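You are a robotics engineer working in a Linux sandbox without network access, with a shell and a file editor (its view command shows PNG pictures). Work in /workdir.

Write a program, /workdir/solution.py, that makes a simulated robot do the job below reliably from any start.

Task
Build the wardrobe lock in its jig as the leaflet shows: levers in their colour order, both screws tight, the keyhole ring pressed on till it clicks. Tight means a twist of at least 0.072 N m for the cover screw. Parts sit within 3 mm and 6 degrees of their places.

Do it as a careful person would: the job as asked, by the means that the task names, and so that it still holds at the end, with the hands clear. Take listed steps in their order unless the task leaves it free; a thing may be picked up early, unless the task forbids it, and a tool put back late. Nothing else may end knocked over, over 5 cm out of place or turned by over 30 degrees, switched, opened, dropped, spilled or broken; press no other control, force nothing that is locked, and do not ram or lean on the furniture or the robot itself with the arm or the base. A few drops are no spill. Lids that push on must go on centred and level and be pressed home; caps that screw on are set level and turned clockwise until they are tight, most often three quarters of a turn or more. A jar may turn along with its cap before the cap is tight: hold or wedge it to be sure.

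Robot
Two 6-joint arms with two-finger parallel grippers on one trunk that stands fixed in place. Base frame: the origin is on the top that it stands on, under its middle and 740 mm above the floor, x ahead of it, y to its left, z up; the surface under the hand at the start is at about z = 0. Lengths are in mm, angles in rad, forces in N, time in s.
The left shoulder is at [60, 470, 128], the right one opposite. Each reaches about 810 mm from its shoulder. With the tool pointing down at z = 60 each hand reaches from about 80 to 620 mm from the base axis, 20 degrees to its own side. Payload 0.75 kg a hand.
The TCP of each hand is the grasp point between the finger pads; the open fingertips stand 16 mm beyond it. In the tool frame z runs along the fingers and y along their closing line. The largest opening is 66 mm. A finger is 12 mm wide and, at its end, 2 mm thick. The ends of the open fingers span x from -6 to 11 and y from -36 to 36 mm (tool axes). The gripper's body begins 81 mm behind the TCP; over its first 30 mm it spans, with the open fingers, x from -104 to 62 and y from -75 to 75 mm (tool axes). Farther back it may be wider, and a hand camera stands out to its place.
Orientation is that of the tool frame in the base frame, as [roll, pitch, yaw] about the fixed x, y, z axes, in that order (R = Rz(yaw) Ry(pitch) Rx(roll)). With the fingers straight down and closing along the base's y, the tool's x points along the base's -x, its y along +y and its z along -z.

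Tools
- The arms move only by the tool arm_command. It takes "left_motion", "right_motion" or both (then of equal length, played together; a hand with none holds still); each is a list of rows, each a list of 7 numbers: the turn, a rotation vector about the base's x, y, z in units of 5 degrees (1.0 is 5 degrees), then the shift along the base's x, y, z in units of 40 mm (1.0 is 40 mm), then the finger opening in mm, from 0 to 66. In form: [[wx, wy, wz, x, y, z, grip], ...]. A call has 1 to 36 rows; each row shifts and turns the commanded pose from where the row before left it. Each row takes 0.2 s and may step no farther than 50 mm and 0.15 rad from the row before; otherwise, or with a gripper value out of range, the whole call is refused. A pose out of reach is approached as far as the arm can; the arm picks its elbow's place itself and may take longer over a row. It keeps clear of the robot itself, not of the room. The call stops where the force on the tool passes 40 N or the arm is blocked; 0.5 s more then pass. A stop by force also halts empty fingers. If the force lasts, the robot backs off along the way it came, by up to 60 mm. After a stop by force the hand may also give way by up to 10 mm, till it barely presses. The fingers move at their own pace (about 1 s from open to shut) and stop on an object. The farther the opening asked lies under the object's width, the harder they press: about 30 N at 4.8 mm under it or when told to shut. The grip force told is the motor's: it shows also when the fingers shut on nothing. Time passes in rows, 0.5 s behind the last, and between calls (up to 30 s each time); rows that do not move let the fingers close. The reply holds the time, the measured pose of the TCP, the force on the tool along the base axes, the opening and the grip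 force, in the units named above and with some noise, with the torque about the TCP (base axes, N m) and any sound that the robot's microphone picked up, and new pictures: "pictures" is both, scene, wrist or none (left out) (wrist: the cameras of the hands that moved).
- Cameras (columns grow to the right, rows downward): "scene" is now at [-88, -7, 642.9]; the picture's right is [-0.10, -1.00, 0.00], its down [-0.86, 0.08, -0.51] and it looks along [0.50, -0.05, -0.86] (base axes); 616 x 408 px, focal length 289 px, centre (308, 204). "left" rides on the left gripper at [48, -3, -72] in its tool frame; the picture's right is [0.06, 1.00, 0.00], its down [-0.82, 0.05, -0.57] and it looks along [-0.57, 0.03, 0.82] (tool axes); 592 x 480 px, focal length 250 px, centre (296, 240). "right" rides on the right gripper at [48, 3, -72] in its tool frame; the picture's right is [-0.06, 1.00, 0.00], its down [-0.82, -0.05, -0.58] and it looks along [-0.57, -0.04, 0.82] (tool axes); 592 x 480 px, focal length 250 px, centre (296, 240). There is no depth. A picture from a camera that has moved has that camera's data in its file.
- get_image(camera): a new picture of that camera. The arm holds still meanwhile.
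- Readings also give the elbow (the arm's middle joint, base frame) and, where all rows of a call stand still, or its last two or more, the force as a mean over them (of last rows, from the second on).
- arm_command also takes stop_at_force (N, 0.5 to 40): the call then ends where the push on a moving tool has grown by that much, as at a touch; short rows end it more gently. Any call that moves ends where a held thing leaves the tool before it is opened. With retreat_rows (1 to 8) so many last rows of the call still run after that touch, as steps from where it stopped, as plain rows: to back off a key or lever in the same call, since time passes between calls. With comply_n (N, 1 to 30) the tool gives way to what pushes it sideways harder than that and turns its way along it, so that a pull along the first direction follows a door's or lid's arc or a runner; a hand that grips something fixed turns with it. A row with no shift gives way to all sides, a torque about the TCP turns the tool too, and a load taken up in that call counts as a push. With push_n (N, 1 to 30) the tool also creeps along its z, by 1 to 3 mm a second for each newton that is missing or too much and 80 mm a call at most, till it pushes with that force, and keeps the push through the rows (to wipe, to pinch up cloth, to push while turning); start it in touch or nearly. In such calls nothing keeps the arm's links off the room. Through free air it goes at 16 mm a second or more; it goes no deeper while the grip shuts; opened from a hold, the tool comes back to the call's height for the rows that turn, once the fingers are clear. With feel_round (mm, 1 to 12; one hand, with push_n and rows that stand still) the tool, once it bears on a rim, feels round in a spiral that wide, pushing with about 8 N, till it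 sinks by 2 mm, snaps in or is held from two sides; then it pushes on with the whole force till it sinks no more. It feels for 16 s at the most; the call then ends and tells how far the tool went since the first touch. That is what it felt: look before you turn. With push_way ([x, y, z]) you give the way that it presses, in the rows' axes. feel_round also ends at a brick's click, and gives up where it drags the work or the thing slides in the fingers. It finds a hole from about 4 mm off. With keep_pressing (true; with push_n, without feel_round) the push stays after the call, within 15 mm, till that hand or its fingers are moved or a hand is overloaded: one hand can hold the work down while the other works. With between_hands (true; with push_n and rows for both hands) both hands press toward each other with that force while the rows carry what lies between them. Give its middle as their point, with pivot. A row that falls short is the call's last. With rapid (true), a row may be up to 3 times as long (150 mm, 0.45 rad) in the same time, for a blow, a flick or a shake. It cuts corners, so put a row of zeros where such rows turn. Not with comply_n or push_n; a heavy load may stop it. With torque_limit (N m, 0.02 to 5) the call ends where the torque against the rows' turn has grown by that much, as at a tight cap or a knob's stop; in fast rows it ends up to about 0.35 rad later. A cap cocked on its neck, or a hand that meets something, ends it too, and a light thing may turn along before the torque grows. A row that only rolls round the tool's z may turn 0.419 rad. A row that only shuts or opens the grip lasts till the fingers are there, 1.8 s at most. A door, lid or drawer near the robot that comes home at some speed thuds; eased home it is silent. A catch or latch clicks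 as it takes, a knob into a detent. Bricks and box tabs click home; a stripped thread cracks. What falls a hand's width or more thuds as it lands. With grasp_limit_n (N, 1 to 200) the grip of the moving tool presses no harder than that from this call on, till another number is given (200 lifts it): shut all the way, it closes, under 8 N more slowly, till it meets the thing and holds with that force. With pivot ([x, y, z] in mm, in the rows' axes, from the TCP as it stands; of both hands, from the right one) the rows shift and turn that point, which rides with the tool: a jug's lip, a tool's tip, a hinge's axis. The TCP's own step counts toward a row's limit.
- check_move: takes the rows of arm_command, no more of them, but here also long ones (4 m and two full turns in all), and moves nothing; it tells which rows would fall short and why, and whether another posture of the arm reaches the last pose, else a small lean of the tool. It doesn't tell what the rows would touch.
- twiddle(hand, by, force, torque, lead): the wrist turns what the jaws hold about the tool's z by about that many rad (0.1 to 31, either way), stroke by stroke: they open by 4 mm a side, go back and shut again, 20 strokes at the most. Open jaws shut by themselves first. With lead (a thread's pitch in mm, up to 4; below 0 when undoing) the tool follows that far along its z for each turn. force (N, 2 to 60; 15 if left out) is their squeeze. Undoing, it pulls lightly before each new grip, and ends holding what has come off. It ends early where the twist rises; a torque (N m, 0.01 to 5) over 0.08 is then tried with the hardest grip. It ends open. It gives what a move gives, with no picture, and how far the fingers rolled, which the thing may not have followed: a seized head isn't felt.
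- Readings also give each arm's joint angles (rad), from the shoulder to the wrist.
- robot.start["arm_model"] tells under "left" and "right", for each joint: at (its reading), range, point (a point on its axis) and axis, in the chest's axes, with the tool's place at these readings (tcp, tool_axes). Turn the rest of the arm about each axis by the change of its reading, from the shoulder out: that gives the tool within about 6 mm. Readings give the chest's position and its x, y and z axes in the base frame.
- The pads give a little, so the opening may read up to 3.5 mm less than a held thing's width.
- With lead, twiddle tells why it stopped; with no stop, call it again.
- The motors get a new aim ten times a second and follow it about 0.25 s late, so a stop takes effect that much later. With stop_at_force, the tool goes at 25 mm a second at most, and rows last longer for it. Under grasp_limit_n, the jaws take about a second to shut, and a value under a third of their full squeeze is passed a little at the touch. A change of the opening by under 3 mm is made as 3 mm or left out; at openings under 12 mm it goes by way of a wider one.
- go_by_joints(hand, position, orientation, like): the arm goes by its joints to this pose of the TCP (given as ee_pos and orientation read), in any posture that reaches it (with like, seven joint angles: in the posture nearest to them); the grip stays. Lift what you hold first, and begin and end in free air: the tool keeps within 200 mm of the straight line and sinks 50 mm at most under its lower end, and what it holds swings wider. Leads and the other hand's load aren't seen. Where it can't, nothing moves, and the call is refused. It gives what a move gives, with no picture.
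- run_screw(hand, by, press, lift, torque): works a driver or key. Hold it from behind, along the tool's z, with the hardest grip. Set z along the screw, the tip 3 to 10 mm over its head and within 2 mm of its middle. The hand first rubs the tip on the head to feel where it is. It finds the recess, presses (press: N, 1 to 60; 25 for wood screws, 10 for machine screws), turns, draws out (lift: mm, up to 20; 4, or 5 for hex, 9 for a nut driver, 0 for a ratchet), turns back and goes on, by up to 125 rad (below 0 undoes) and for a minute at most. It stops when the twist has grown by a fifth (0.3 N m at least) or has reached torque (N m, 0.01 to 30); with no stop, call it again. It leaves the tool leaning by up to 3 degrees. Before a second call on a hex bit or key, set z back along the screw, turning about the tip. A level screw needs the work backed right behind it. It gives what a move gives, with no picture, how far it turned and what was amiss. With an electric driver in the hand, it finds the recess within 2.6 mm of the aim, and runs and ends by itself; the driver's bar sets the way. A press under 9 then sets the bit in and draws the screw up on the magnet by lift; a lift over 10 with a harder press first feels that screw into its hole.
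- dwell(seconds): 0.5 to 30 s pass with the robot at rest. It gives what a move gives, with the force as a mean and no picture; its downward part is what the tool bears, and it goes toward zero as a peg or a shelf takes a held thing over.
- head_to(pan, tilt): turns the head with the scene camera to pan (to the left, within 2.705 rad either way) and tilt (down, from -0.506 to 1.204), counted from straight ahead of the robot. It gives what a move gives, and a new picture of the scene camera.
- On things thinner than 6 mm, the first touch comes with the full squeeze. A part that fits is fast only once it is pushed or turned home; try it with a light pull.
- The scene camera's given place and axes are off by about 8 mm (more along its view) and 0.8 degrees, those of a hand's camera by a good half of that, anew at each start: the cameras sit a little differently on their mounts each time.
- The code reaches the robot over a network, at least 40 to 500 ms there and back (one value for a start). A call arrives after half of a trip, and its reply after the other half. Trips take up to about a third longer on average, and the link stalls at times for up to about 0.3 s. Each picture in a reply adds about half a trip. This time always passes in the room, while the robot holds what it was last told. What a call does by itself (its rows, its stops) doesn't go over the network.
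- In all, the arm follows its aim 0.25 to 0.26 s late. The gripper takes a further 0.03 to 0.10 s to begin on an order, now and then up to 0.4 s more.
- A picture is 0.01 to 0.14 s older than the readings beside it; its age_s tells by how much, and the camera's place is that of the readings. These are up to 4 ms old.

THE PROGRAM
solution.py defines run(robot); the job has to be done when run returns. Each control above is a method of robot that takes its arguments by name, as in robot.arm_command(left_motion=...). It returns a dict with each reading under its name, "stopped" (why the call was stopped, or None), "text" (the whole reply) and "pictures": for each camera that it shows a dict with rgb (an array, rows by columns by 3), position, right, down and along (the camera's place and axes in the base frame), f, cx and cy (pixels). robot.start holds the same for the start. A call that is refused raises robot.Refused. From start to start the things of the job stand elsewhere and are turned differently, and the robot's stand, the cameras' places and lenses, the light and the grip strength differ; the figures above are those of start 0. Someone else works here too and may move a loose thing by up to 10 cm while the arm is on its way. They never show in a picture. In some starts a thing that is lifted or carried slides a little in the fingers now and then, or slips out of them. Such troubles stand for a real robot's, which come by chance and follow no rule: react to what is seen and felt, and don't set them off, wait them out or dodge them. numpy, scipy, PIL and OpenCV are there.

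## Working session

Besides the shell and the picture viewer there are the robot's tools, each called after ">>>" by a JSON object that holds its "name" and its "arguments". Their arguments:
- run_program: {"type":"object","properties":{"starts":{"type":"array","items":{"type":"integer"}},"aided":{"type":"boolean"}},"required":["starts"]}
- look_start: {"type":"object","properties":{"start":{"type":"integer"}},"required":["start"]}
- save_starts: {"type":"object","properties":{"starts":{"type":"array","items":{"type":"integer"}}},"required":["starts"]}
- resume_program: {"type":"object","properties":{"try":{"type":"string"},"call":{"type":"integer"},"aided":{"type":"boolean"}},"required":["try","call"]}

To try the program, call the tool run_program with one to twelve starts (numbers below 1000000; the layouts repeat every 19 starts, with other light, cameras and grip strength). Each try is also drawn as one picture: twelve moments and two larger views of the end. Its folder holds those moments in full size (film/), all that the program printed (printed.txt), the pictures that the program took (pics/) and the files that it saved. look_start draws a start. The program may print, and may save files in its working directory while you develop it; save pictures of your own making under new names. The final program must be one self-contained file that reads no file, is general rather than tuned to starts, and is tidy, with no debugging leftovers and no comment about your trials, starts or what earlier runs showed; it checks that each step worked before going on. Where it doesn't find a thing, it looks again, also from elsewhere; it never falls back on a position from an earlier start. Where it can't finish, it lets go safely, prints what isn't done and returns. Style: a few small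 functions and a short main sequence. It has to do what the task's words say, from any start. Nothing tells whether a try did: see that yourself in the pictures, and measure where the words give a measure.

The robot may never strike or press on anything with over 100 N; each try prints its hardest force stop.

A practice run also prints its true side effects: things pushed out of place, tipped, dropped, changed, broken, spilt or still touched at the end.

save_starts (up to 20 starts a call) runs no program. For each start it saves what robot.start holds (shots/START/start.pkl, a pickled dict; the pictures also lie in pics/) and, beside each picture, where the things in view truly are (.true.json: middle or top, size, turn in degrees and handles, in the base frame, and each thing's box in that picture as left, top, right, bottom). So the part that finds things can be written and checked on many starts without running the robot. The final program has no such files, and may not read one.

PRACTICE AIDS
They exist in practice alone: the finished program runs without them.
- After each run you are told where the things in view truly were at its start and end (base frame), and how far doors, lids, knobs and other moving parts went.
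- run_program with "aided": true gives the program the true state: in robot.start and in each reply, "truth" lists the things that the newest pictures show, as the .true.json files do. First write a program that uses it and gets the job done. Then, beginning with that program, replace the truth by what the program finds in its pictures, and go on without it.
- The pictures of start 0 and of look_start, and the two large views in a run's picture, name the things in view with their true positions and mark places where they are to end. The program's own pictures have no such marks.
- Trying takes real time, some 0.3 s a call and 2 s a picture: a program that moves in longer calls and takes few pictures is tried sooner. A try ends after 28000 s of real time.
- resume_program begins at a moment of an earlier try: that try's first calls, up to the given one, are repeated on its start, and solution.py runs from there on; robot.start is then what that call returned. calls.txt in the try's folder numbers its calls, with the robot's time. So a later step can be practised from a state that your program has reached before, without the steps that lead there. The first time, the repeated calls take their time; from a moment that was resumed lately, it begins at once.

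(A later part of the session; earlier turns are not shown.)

```bash
cd /workdir && ls && cat build.sh hooks.py exp.py && for f in src/00* src/10* src/20* src/25*; do echo "#### $f"; cat $f; done
```

```text
arm0.py
arm1.py
base0.py
build.sh
dev.py
ds.py
dump.py
exp.py
fit_bolt.py
fit_case.py
fit_finger.py
fit_lever.py
hooks.py
kin0.py
mont.py
pics
runs
shots
solution.py
src
start0
t.py
t2.py
up.py
v
#!/bin/bash
# build.sh [extra files...]
cd /workdir; cat src/*.py "$@" > solution.py; python -c "import ast;ast.parse(open('/workdir/solution.py').read())"; wc -l solution.py


# ---- development hooks
import pickle, time, traceback
np.set_printoptions(precision=2, suppress=True, linewidth=170)
LOG = dict(looks=[], truth={}, notes=[])
CALLS = [0]
class Spy:
    def __init__(s, robot): s._r = robot; s.start = robot.start; s.Refused = robot.Refused; s.note(robot.start)
    def note(s, r):
        for t in r.get('truth') or []:
            key = t['name'] + (str(np.round(np.array(t['centre'][:2]) / 8)) if t['name'] == 'cover screw' else '')
            LOG['truth'].setdefault(key, t)
    def __getattr__(s, name):
        def call(**k):
            r = getattr(s._r, name)(**k); CALLS[0] += 1; s.note(r); LOG['last'] = {a: b for a, b in r.items() if a != 'pictures'}
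            if r.get('truth'): LOG['now'] = r['truth']
            if r['stopped'] or 'out of reach' in r['text']: print('   !!', CALLS[0], name, r['stopped'], [l for l in r['text'].split('\n') if 'out of reach' in l])
            for l in r['text'].split('\n'):
                if l.startswith(('sound', 'heard')) or 'microphone' in l: print('   ))', CALLS[0], l)
            return r
        return call
_look = Arm.look
def look(self):
    v = _look(self)
    LOG['looks'].append(dict(h=self.hand, call=CALLS[0], jpg=cv2.imencode('.png', self.picture['rgb'])[1], f=self.picture['f'], camera=v.camera, tool=self.tool, width=self.width,
                             truth=self.robot._r and LOG.get('now')))
    v.index = len(LOG['looks']) - 1
    return v
Arm.look = look
_run = run
def run(robot):
    t = time.process_time()
    try: _run(Spy(robot))
    except Exception: traceback.print_exc(); print(traceback.format_exc())
    print('cpu %.0f' % (time.process_time() - t), 'looks', len(LOG['looks']), 'calls', CALLS[0])
    pickle.dump(LOG, open('log.pkl', 'wb'))
def run(robot):
    bench=Bench(robot); bench.clear()
    calibrate(bench)
    print('jig',bench.jig[:3,3],yaw_of(bench.jig),[a.offsets*1e3 for a in bench.arms],'looks',len(LOG['looks']))
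    LOG['ncal']=len(LOG['looks'])
    survey(bench)
    LOG.update(jig=bench.jig,leaflets=bench.leaflets,cal=[(a.offsets,a.mount) for a in bench.arms])
    # near looks at everything
    LOG['nsurvey']=len(LOG['looks']); LOG['near']=[]
    for n,t in list(LOG['truth'].items()):
        if not any(k in n for k in ('lock lever','lock case','lock bolt','lock cover','barrel','sleeve','cover screw','keyhole')): continue
        ch=[(c,a,T) for a in bench.arms for c,T in bench.viewpoints(a,np.array(t['centre']),160)]
        if not ch: print('no view',n); continue
        c,a,T=min(ch,key=lambda x:x[0]+(0 if x[1] is LOG.get('arm') else .3)); LOG['arm']=a
        bench.go(a,T); a.look(); LOG['near'].append((n,len(LOG['looks'])-1,c))
        if n in ('lock case','lock cover','red lock lever','keyhole ring'):
            T=a.tool
            if not within_reach(a.joints(raised(T,40))): continue
            a.settle(T); p0=apply(a.tool,TIP); u=unit((p0-a.chain.shoulder)*[1,1,0]); start=a.read; way=a.joints(raised(a.tool,10))-start; lead=a.aim-start+SLACK*np.tanh(way/.003); tool=a.tool; o=[]
            for z in (0,4,8,12,20):
                a.send(a.rows(a.joints(raised(tool,z))+lead)); d=apply(a.tool,TIP)-p0; o.append([d@u,np.cross(u,d)[2],d[2]])
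            print('lift r=%.0f'%norm((p0-a.chain.shoulder)[:2]),np.array(o).round(1).tolist(),(a.read-a.aim+lead-SLACK*np.tanh(way/.003))*1e3,way*1e3)
    LOG.pop('arm')
    bench.clear()
#### src/00_head.py
"""Builds the six-lever wardrobe lock in its jig.

Every part is found by fitting its edges to the hand cameras' pictures. The jig is the
world's reference: seeing it calibrates each arm, and every part is steered onto its
seat by measuring the held part and the jig in the same picture.
Lengths are in mm. Poses are 4x4 matrices.
"""
from functools import cached_property
from types import SimpleNamespace

import cv2
import numpy as np
from scipy.optimize import least_squares
from scipy.spatial.transform import Rotation

inv = np.linalg.inv
norm = np.linalg.norm
rad = np.radians
#### src/10_geometry.py


# ---------------------------------------------------------------- poses

def pose(p=(0, 0, 0), R=np.eye(3)):
    T = np.eye(4)
    T[:3, :3], T[:3, 3] = R, p
    return T


def shift(x=0.0, y=0.0, z=0.0):
    return pose((x, y, z))


def turn(axis, degrees):
    """Turn about 'x', 'y', 'z' or a unit vector."""
    axis = np.eye(3)["xyz".index(axis)] if isinstance(axis, str) else np.asarray(axis)
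    return pose(R=cv2.Rodrigues(axis * rad(degrees))[0])


def from_twist(x):
    return pose(x[:3], cv2.Rodrigues(np.array(x[3:], float))[0])


def to_twist(T):
    return np.r_[T[:3, 3], Rotation.from_matrix(T[:3, :3]).as_rotvec()]


def apply(T, points):
    return np.asarray(points, float) @ T[:3, :3].T + T[:3, 3]


def unit(v):
    return v / np.maximum(norm(v, axis=-1, keepdims=True), 1e-9)


def yaw_of(T):
    return np.degrees(np.arctan2(T[1, 0], T[0, 0]))


def tilt_of(T):
    return np.degrees(np.arccos(np.clip(T[2, 2], -1, 1)))


def spread(xy, z, tilt, yaw):
    """Standard deviations of a pose, from mm and degrees."""
    return np.array([xy, xy, z, rad(tilt), rad(tilt), rad(yaw)])
#### src/20_shape.py


# ---------------------------------------------------------------- shapes

def arc(x, y, r, a0=0, a1=360):
    a = rad(np.linspace(a0, a1, int(abs(a1 - a0) / 22.5) + 1))
    return [(x + r * c, y + r * s) for c, s in zip(np.cos(a), np.sin(a))]


def box(x0, x1, y0, y1, r=0):
    if not r:
        return [(x0, y0), (x1, y0), (x1, y1), (x0, y1)]
    return (arc(x1 - r, y0 + r, r, -90, 0) + arc(x1 - r, y1 - r, r, 0, 90)
            + arc(x0 + r, y1 - r, r, 90, 180) + arc(x0 + r, y0 + r, r, 180, 270))


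def loop(outline, z):
    return [(x, y, z) for x, y in list(outline) + [outline[0]]]


def sample_line(line, step):
    """Points along a polyline, with their tangents."""
    line = np.array(line, float)
    legs = np.diff(line, axis=0)
    ends = np.cumsum(norm(legs, axis=1))
    count = max(1, int(ends[-1] / step + 0.37))
    at = (np.arange(count) + 0.47) * ends[-1] / count
    leg = np.searchsorted(ends, at)
    along = unit(legs)[leg]
    return line[leg + 1] - along * (ends[leg] - at)[:, None], along


class Shape:
    """A rigid thing's edges, and its solid as a height field to tell what it hides.

    slabs: (z0, z1, outline, *holes). lathes: (x, y, bore, [(radius, z), ...]) from the foot
    up. lines: further edges as polylines. Foot edges are left out unless feet is set.
    """
    CELL = 0.25

    def __init__(self, slabs=(), lathes=(), lines=(), step=1.5, feet=True):
        self.slabs, self.lathes, self.step = slabs, lathes, step
        lines = list(lines)
        for z0, z1, *outlines in slabs:
            lines += [loop(o, z) for o in outlines for z in ((z0, z1) if feet else (z1,))]
        samples = [sample_line(line, step) for line in lines]
        for x, y, bore, profile in lathes:
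            for r, z in [profile[0], profile[-1]] + [(bore, profile[-1][1])] * bool(bore):
                a = np.linspace(0, 2 * np.pi, int(r * 3.1) + 6, endpoint=False)
                c, s, o = np.cos(a), np.sin(a), np.zeros_like(a)
                samples.append((np.c_[x + r * c, y + r * s, z + o], np.c_[-s, c, o]))
        self.points, self.tangents = (np.vstack(part) for part in zip(*samples))

    def edges(self, eye):
        """Edge points and tangents seen from eye, with the outlines of the round parts."""
        samples = [(self.points, self.tangents)]
        for x, y, _, profile in self.lathes:
            to_eye = eye[:2] - (x, y)
            for (r0, z0), (r1, z1) in zip(profile, profile[1:]):
                if z1 - z0 < 1.4:
                    continue
                cosine = (r0 + (r1 - r0) * (eye[2] - z0) / (z1 - z0)) / max(norm(to_eye), 1e-6)
                for side in (-1, 1) if abs(cosine) < 0.9 else ():
                    a = np.arctan2(to_eye[1], to_eye[0]) + side * np.arccos(cosine)
                    ends = [(x + r * np.cos(a), y + r * np.sin(a), z) for r, z in ((r0, z0), (r1, z1))]
                    samples.append(sample_line(ends, min(self.step, 1.5)))
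        return (np.vstack(part) for part in zip(*samples))

    @cached_property
    def solid(self):
        corners = [self.points] + [[(x + k * r, y + k * r, z) for r, z in profile for k in (-1, 1)]
                                   for x, y, _, profile in self.lathes]
        low, high = np.vstack(corners).min(0) - 1, np.vstack(corners).max(0) + 1
        size = ((high - low)[1::-1] / self.CELL).astype(int) + 2
        top, bottom = np.full(size, -1e3, "f4"), np.full(size, 1e3, "f4")
        slabs = list(self.slabs)
        for x, y, bore, profile in self.lathes:
            for (r0, z0), (r1, z1) in zip(profile, profile[1:]):
                slabs.append((z0, z1, arc(x, y, min(r0, r1)), *[arc(x, y, bore)] * bool(bore)))
        for z0, z1, *outlines in slabs:
            mask = np.zeros(size, "u1")
            cv2.fillPoly(mask, [np.int32(np.round((np.array(o) - low[:2]) / self.CELL)) for o in outlines], 1)
            mask = (cv2.erode(mask, np.ones((3, 3))) > 0) & (z1 > z0)
            top[mask], bottom[mask] = np.maximum(top[mask], z1), np.minimum(bottom[mask], z0)
        return low, high, top, bottom

    def hides(self, points, eye):
        """Which of the points (in this shape's frame) the solid hides from eye."""
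        low, high, top, bottom = self.solid
        ray = eye - points
        ray[np.abs(ray) < 1e-9] = 1e-9
        a, b = (low - points) / ray, (high - points) / ray
        near = np.minimum(a, b).max(1).clip(0, 1)
        far = np.maximum(a, b).min(1).clip(0, 1)
        hidden = np.zeros(len(points), bool)
        crossing = far > near
        t = near[crossing, None] + (far - near)[crossing, None] * np.linspace(0.02, 1, 40) ** 1.5
        p = points[crossing, None] + ray[crossing, None] * t[..., None]
        cell = ((p[..., :2] - low[:2]) / self.CELL + 0.5).astype(int)
        i, j = cell[..., 1], cell[..., 0]
        hidden[crossing] = ((p[..., 2] < top[i, j] - 0.1) & (p[..., 2] > bottom[i, j] + 0.1)).any(1)
        return hidden
#### src/25_parts.py


# ---------------------------------------------------------------- the parts
# The lock's frame has its origin under the middle of the case and x toward the levers' pivot.

PIVOT, KEY, GUIDE, BOSSES = (32, 10), (0, -16.5), (-31, -6.3), [(-41, -18), (41, -18)]
FLOOR, RIM = 3.0, 21.0


def pin(x, y, r, tip, z0, z1, taper=3.0):
    return x, y, 0, [(r, z0), (r, z1 - taper), (tip, z1)]


def uprights(outline, z0, z1):
    return [[(x, y, z0), (x, y, z1)] for x, y in outline]


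def jig_shape():
    pins = [(36, 33.3), (-36, 33.3), (36, -33.3), (-36, -33.3), (-56.4, -13.95), (56.4, -12.1)]
    mark = [(-88.9, 9.95), (-67.7, 0.45), (-67.7, 19.45)]
    return Shape([(-10.5, -0.8, box(-89.8, 89.8, -51.3, 51.3))], [pin(x, y, 3.8, 2.15, 0, 9.7, 8.3) for x, y in pins],
                 [loop(mark, 0.25), loop(arc(-78, -40, 7.7), 0.9), loop(arc(78, 40, 7.7), 0.9)], 2.5, False)


def case_shape():
    inner = [(-49, 26), (49, 26), (49, -26), (-49, -26), (-49, -0.3)]
    wall = ([(-52, -0.3)] + arc(-48.7, -25.7, 3.3, 180, 270) + arc(48.7, -25.7, 3.3, -90, 0)
            + arc(48.7, 25.7, 3.3, 0, 90) + arc(-48.7, 25.7, 3.3, 90, 180)
            + [(-52, 20.6), (-49, 20.6)] + inner)
    posts = [pin(*PIVOT, 2.9, 2.1, FLOOR, 29), pin(*KEY, 2.9, 2.1, FLOOR, 17.5), pin(*GUIDE, 2.4, 1.5, FLOOR, 17.5)]
    bosses = [(x, y, 2.1, [(5.1, FLOOR), (5.1, RIM)]) for x, y in BOSSES]
    lines = [loop(box(-52, 52, -29, 29, 3.3), 0.6), [(x, y, FLOOR) for x, y in inner]]
    return Shape([(0, RIM, wall)], posts + bosses, lines, 2, False)


def bolt_shape():
    plate = [(-26.8, -10), (6.5, -10), (6.5, -5), (15.8, -5), (15.8, -10), (55, -10), (55, 10), (-26.8, 10)]
    head, stump = box(-55, -26.8, -9.8, 9.8), box(-0.4, 2.7, -0.5, 2.5)
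    return Shape([(0, 2, plate, box(38, 47.7, -3.15, 3.15)), (0, 15.7, head), (2, 17, stump)],
                 lines=uprights(head, 0, 15.7) + uprights(stump, 2, 17))


def lever_shape(belly):
    """A lever with its origin in the pivot hole. Its belly and its gate go with its colour."""
    gate = belly - 15.6
    outline = (arc(0, 0, 9, -85, 85) + [(-21.6, 11)] + arc(-52, 8, 3, 90, 180) + arc(-52, -8, 3, 180, 270)
               + [(-45, -11), (-37, -belly), (-27, -belly), (-17.5, -10.2)])
    window = [(-46.7, -3.75), (-36.8, -3.75), (-36.8, gate - 1), (-32.8, gate - 1), (-32.8, -5), (-25.9, -5),
              (-25.9, 6.3), (-32.8, 6.3), (-32.8, gate + 1), (-36.8, gate + 1), (-36.8, 4.65), (-46.7, 4.65)]
    return Shape([(0, 2, outline, window, arc(0, 0, 3.3))], (), [[(-20.9, -10, 2), (-20.9, 10, 2)]], 1.2, False)


def cover_shape():
    holes = [arc(*PIVOT, 3.3), arc(*KEY, 6.25)] + [arc(x, y, 2.5) for x, y in BOSSES]
    return Shape([(0, 2, box(-52, 52, -29, 29, 3.4), *holes)], feet=False)


JIG, CASE, BOLT, COVER = jig_shape(), case_shape(), bolt_shape(), cover_shape()
```

```bash
cd /workdir && for f in src/30* src/32* src/35* src/40*; do echo "#### $f"; cat $f; done
```

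```text
#### src/30_view.py


# ---------------------------------------------------------------- pictures and edge fits

class View:
    """A picture with the pose of its camera and a mask of the pixels that the fingers leave free."""

    def __init__(self, picture, camera=None):
        self.rgb, self.f = picture["rgb"], picture["f"]
        self.centre = np.array([picture["cx"], picture["cy"]]) - 0.5
        axes = np.array([picture["right"], picture["down"], picture["along"]]).T
        self.camera = pose(picture["position"], axes) if camera is None else camera
        self.free = np.ones(self.rgb.shape[:2], "u1")
        image = cv2.GaussianBlur(self.rgb.astype("f4"), (0, 0), 0.7)
        self.level = np.median(image[:200:3, ::3])
        self.log = np.log(image + 0.5 * self.level + 2)
        grain = norm(np.diff(self.log[:200:2], axis=1), axis=2)
        self.faint = max(0.03, 3.5 * np.median(grain))
        self.fields = {}

    @property
    def eye(self):
        return self.camera[:3, 3]

    @cached_property
    def tint(self):
        """Each pixel's warmth (red over blue), greenness and brightness, as logarithms."""
        r, g, b = np.moveaxis(np.log(cv2.GaussianBlur(self.rgb.astype("f4"), (0, 0), 0.8) + 0.06 * self.level + 1), 2, 0)
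        return np.dstack([r - b, 2 * g - r - b, (r + g + b) / 3]).astype("f4")

    def project(self, points):
        p = apply(inv(self.camera), points)
        return self.f * p[..., :2] / np.maximum(p[..., 2:], 1) + self.centre

    def on_plane(self, pixel, z):
        ray = self.camera[:3, :3] @ np.r_[(pixel - self.centre) / self.f, 1]
        return self.eye + ray * (z - self.eye[2]) / min(ray[2], -0.05)

    def sample(self, image, pixels, how=cv2.INTER_LINEAR):
        return cv2.remap(image, pixels.astype("f4"), None, how)

    def sees(self, points):
        pixels = self.project(points).reshape(1, -1, 2)
        inside = ((pixels > 3) & (pixels < np.array(self.free.shape[::-1]) - 4)).all(2)
        return (inside & (self.sample(self.free, pixels, cv2.INTER_NEAREST) > 0))[0]

    def edge_field(self, slack):
        """For eight directions: how sure it is that such an edge passes near each pixel."""
        if slack not in self.fields:
            dx, dy = (cv2.Sobel(self.log, cv2.CV_32F, 1 - k, k) / 8 for k in (0, 1))
            xx, yy, xy = (dx * dx).sum(2), (dy * dy).sum(2), (dx * dy).sum(2)
            power, way = xx + yy, 0.5 * np.arctan2(2 * xy, xx - yy)
            ridge = power > 0.4 * cv2.dilate(power, np.ones((3, 3)))
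            strength = ridge * power / (power + (1.5 * self.faint) ** 2)
            near = cv2.getStructuringElement(cv2.MORPH_ELLIPSE, (2 * int(slack) + 1,) * 2)
            layers = []
            for k in range(8):
                layer = cv2.dilate(strength * np.cos(way - k * np.pi / 8).astype("f4") ** 8, near)
                layer = cv2.GaussianBlur(layer, (0, 0), 0.5 * slack)
                layer -= 0.5 * cv2.blur(layer, (25, 25))
                layer[self.free == 0] = layer[:, [0, -1]] = layer[[0, -1]] = 0.2
                layers.append(layer)
            self.fields[slack] = np.array(layers)
        return self.fields[slack]

    def find_edges(self, pixels, normals, reach):
        """Offset of the likeliest edge along each normal, and its strength from 0 to 1."""
        s = np.arange(-np.ceil(2 * reach) - 1, np.ceil(2 * reach) + 1.1, 0.5)
        line = pixels[:, None] + normals[:, None] * s[:, None]
        across = normals[:, None, ::-1] * (1, -1)
        profile = sum(self.sample(self.log, line + k * across) for k in (-1, 0, 1)) / 3
        slope = norm(profile[:, 2:] - profile[:, :-2], axis=2)
        before, here, after = slope[:, :-2], slope[:, 1:-1], slope[:, 2:]
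        strength = (here >= before) * (here > after) * here ** 2 / (here ** 2 + self.faint ** 2)
        liking = strength * here ** 0.3 * np.exp(-0.5 * (s[2:-2] / reach) ** 2)
        best = np.arange(len(pixels)), liking.argmax(1)
        bend = np.minimum(before[best] + after[best] - 2 * here[best], -1e-6)
        offset = s[2:-2][best[1]] + np.clip(0.25 * (before[best] - after[best]) / bend, -0.3, 0.3)
        return offset, strength[best]


def visible_edges(view, shape, T, others=(), cropped=True):
    """The shape's edge points and tangents that the view shows, in the shape's frame."""
    eye = apply(inv(T), view.eye)
    points, tangents = shape.edges(eye)
    keep = norm(np.cross(tangents, unit(points - eye)), axis=1) > 0.25
    if cropped:
        keep &= view.sees(apply(T, points))
    for other, place in [(shape, T), *others]:
        if keep.any():
            keep[keep] = ~other.hides(apply(inv(place) @ T, points[keep]), apply(inv(place), view.eye))
    return points[keep], tangents[keep]


def edge_terms(view, points, tangents, T, reach):
    """Pixel offsets to the edges found, their strengths, and their slopes to a twist of T."""
    seen = inv(view.camera) @ T
    p = apply(seen, points)
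    pixels = view.f * p[:, :2] / p[:, 2:] + view.centre
    t = tangents @ seen[:3, :3].T
    normals = unit(t[:, :2] - p[:, :2] / p[:, 2:] * t[:, 2:])[:, ::-1] * (1, -1)
    offset, strength = view.find_edges(pixels, normals, reach)
    slope = np.c_[normals, -(normals * p[:, :2]).sum(1) / p[:, 2]] * view.f / p[:, 2:] @ seen[:3, :3]
    return offset, strength, np.c_[slope, np.cross(points, slope)]


class Fit:
    """A fitted pose T, with the share of its edges that were found (score), their number and
    the information matrix about a twist of T."""

    def __init__(self, T, score=0.0, count=0, information=np.zeros((6, 6))):
        self.T, self.score, self.count, self.information = T, score, count, information
        self.merit = score * count / (count + 10)


def fit_edges(views, shape, T, sigma, others=(), reaches=(4, 3, 2, 1.5, 1, 1, 0.7, 0.7), about=None):
    """Fit the shape's pose from the guess T, which is good to sigma in the frame about."""
    frame = np.eye(4) if about is None else inv(T) @ about
    R, lever = frame[:3, :3], np.cross(np.eye(3), frame[:3, 3])
    to_frame = np.block([[R.T, -R.T @ lever], [np.zeros((3, 3)), R.T]]) / np.array(sigma)[:, None]
    prior, guess = to_frame.T @ to_frame, T
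    for i, reach in enumerate(reaches):
        if i % 3 == 0:
            shown = [(view, *visible_edges(view, shape, T, others)) for view in views]
        terms = [edge_terms(*seen, T, reach) for seen in shown if len(seen[1])]
        if not terms:
            return Fit(guess)
        offset, strength, slope = (np.concatenate(part) for part in zip(*terms))
        step, away = np.zeros(6), to_twist(inv(guess) @ T)
        for _ in range(3):
            weight = strength / (1 + ((offset - slope @ step) / (0.6 * reach)) ** 2) ** 2 / max(1, reach) ** 2
            information = slope.T * weight @ slope
            step = np.linalg.solve(information + prior, slope.T @ (weight * offset) - prior @ away)
        T = T @ from_twist(step)
    score = np.mean(strength * np.exp(-0.5 * ((offset - slope @ step) / 0.7) ** 2))
    return Fit(T, score, len(offset), information)
#### src/32_search.py


def search_edges(view, shape, guesses, offsets, others=(), slack=1.5, keep=3):
    """The poses, among the guesses shifted by the offsets, whose edges match the picture best."""
    field, found = view.edge_field(slack), []
    moves = offsets @ view.camera[:3, :3]
    for T in guesses:
        points, tangents = visible_edges(view, shape, T, others, cropped=False)
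        thin = slice(None, None, len(points) // 120 + 1)
        seen = inv(view.camera) @ T
        p, t = apply(seen, points[thin]), tangents[thin] @ seen[:3, :3].T
        if len(p) < 6 or p[:, 2].min() < 20:
            continue
        way = t[:, :2] - p[:, :2] / p[:, 2:] * t[:, 2:]
        layer = np.round(np.arctan2(way[:, 0], -way[:, 1]) * 8 / np.pi).astype(int) % 8
        p = (p + moves[:, None]).astype("f4")
        pixels = (view.f * p[..., :2] / p[..., 2:] + view.centre + 0.5).astype(int)
        u, v = (pixels[..., k].clip(0, field.shape[2 - k] - 1) for k in (0, 1))
        score = field[layer, v, u].mean(1)
        for _ in range(keep):
            best = score.argmax()
            found.append((score[best], pose(offsets[best]) @ T))
            score[norm(offsets - offsets[best], axis=1) < 2 * slack * p[0, 0, 2] / view.f + 1] = -1
    return [T for _, T in sorted(found, key=lambda hit: -hit[0])[:keep]]


def lattice(span, step, heights=(0,)):
    """Offsets within a level disc, at each of the heights."""
    line = np.arange(-(span // step), span // step + 0.5) * step
    grid = np.stack(np.meshgrid(line, line, heights), -1).reshape(-1, 3)
    return grid[norm(grid[:, :2], axis=1) <= span + step / 2]


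def locate(view, shape, guesses, span, sigma, others=(), heights=(0,), keep=3):
    """Search round the guesses, then fit the best matches. Returns the best fit."""
    per_pixel = apply(inv(view.camera), guesses[0][:3, 3])[2] / view.f
    step = max(1.5 * per_pixel, span / 25)
    slack = min(4, max(1.5, round(step / max(per_pixel, 0.1))))
    matches = search_edges(view, shape, guesses, lattice(span, step, heights), others, slack, keep)
    reaches = (slack + 1, slack, 2, 1.5, 1, 1, 0.7, 0.7)
    fits = [fit_edges([view], shape, T, sigma, others, reaches) for T in matches]
    return max(fits, key=lambda fit: fit.merit, default=Fit(guesses[0]))
#### src/35_fingers.py


# ---------------------------------------------------------------- the fingers

# Sections through a finger in the tool's frame: z, x from, x to, y from, y to (y from its pad).
FINGER = np.array([(16, -1.6, 8.2, 0, 1.69), (-30, -18.65, 17.35, 4.77, 21.8),
                   (-46, -25.5, 27, 6.4, 25), (-60, -31.5, 23.5, 8, 24)])


def finger_corners(width):
    """Corners of the sections, by finger and section."""
    corners = np.array([[(x, y + width / 2, z) for x in (x0, x1) for y in (y0, y1)] for z, x0, x1, y0, y1 in FINGER])
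    return np.array([corners, corners * (1, -1, 1)])


def finger_outline(width):
    """Points and tangents of the fingers' outline, as a shape gives them."""
    lines = []
    for tip, root in finger_corners(width)[:, :2]:
        lines += [[tip[0] + (tip[0] - root[0]) * k for k in (-0.04, -1.3)], [root[3], tip[3] + (root[3] - tip[3]) * 0.04]]
    ends = [sample_line(tip[[2, 0]] + (tip[[0, 2]] - tip[[2, 0]]) * 0.15, 0.9) for tip in finger_corners(width)[:, 0]]
    return (np.vstack(part) for part in zip(*[sample_line(line, 2) for line in lines], *ends))


def find_mount(picture, mount, width):
    """Correct the camera's pose in the tool's frame by the fingers' outline in its picture."""
    view = View(picture, mount)
    points, tangents = finger_outline(width)
    grey = np.log(cv2.GaussianBlur(view.rgb.astype("f4").mean(2), (0, 0), 1.5) + 0.3 * view.level)
    dx, dy = cv2.Sobel(grey, cv2.CV_32F, 1, 0), cv2.Sobel(grey, cv2.CV_32F, 0, 1)
    pixels = view.project(points)
    normals = unit(view.project(points + tangents) - pixels)[:, ::-1] * (1, -1)
    middles = view.project(finger_corners(width)[:, :2].mean((1, 2)))[(points[:, 1] < 0).astype(int)]
    normals *= np.sign(((pixels - middles) * normals).sum(1))[:, None]
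    moves = lattice(14, 1, np.arange(-14, 15))
    pixels = view.project(points[::2] + moves[:, None])
    brighter = view.sample(dx, pixels) * normals[::2, 0] + view.sample(dy, pixels) * normals[::2, 1]
    T = pose(moves[np.tanh(brighter).mean(1).argmax()])
    outline = SimpleNamespace(edges=lambda eye: (points, tangents), hides=lambda p, eye: np.zeros(len(p), bool))
    fit = fit_edges([view], outline, T, spread(4, 4, 0.4, 0.4), reaches=(4, 3, 2, 2, 1.5, 1, 1, 0.8, 0.8))
    return inv(fit.T) @ mount, fit.score


def mask_fingers(view, tool, width):
    for finger in apply(tool, finger_corners(width)):
        for piece in zip(finger, finger[1:]):
            cv2.fillConvexPoly(view.free, cv2.convexHull(np.int32(view.project(np.vstack(piece)).round())), 0)
    view.free = cv2.erode(view.free, np.ones((7, 7)))
#### src/40_kin.py


# ---------------------------------------------------------------- kinematics

TIP = np.array([3.3, 0.0, 16.0])
DOWN = turn("y", 180)


def spin_z(a):
    c, s = np.cos(a), np.sin(a)
    return np.array([[c, -s, 0], [s, c, 0], [0, 0, 1]])


def spin_y(a):
    c, s = np.cos(a), np.sin(a)
    return np.array([[c, 0, s], [0, 1, 0], [-s, 0, c]])


class Chain:
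    """An arm's six joints: waist, shoulder, elbow and a spherical wrist."""

    def __init__(self, start, hand):
        model = start["arm_model"][hand]
        points = np.array(model["point"]) + start["chest position"]
        self.shoulder, elbow, wrist = points[1], points[3], points[5]
        self.sense = np.sign(model["axis"][0][2])
        self.upper, self.fore = norm(elbow - self.shoulder), norm(wrist - elbow)
        self.hand = norm(np.array(model["tcp"]) + start["chest position"] - wrist)
        upper = elbow - self.shoulder
        out = np.cross(model["axis"][1], (0, 0, 1))
        self.crank = np.arctan2(upper @ out, upper[2]) - model["at"][1]

    def frames(self, q):
        """The joints' places and axes, and the tool's pose."""
        s = self.sense
        waist = spin_z(s * q[0])
        elbow = self.shoulder + waist @ spin_y(q[1] + self.crank)[:, 2] * self.upper
        fore = waist @ spin_y(q[1] + q[2])
        wrist = elbow + fore[:, 2] * self.fore
        rolled = fore @ spin_z(s * q[3])
        R = rolled @ spin_y(q[4]) @ spin_z(s * q[5])
        places = np.array([self.shoulder, self.shoulder, elbow, wrist, wrist, wrist])
        axes = np.array([(0, 0, s), waist[:, 1], waist[:, 1], s * fore[:, 2], rolled[:, 1], s * R[:, 2]])
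        return places, axes, pose(wrist + R[:, 2] * self.hand, R)

    def tool(self, q):
        return self.frames(q)[2]

    def joints(self, T, roll=0.0):
        """The elbow-up joint angles for a tool pose, with the last one nearest to roll."""
        d = T[:3, 3] - T[:3, 2] * self.hand - self.shoulder
        bearing, reach, a, b = np.arctan2(d[1], d[0]), norm(d), self.upper, self.fore
        bend = np.arccos(np.clip((reach ** 2 - a ** 2 - b ** 2) / (2 * a * b), -1, 1))
        lean = np.arctan2(norm(d[:2]), d[2]) - np.arctan2(b * np.sin(bend), a + b * np.cos(bend))
        W = (spin_z(bearing) @ spin_y(lean + bend)).T @ T[:3, :3]
        s = self.sense
        last = s * np.arctan2(W[2, 1], -W[2, 0])
        return np.array([s * bearing, lean - self.crank, bend + self.crank, s * np.arctan2(W[1, 2], W[0, 2]),
                         np.arccos(np.clip(W[2, 2], -1, 1)), roll + (last - roll + np.pi) % (2 * np.pi) - np.pi])
```

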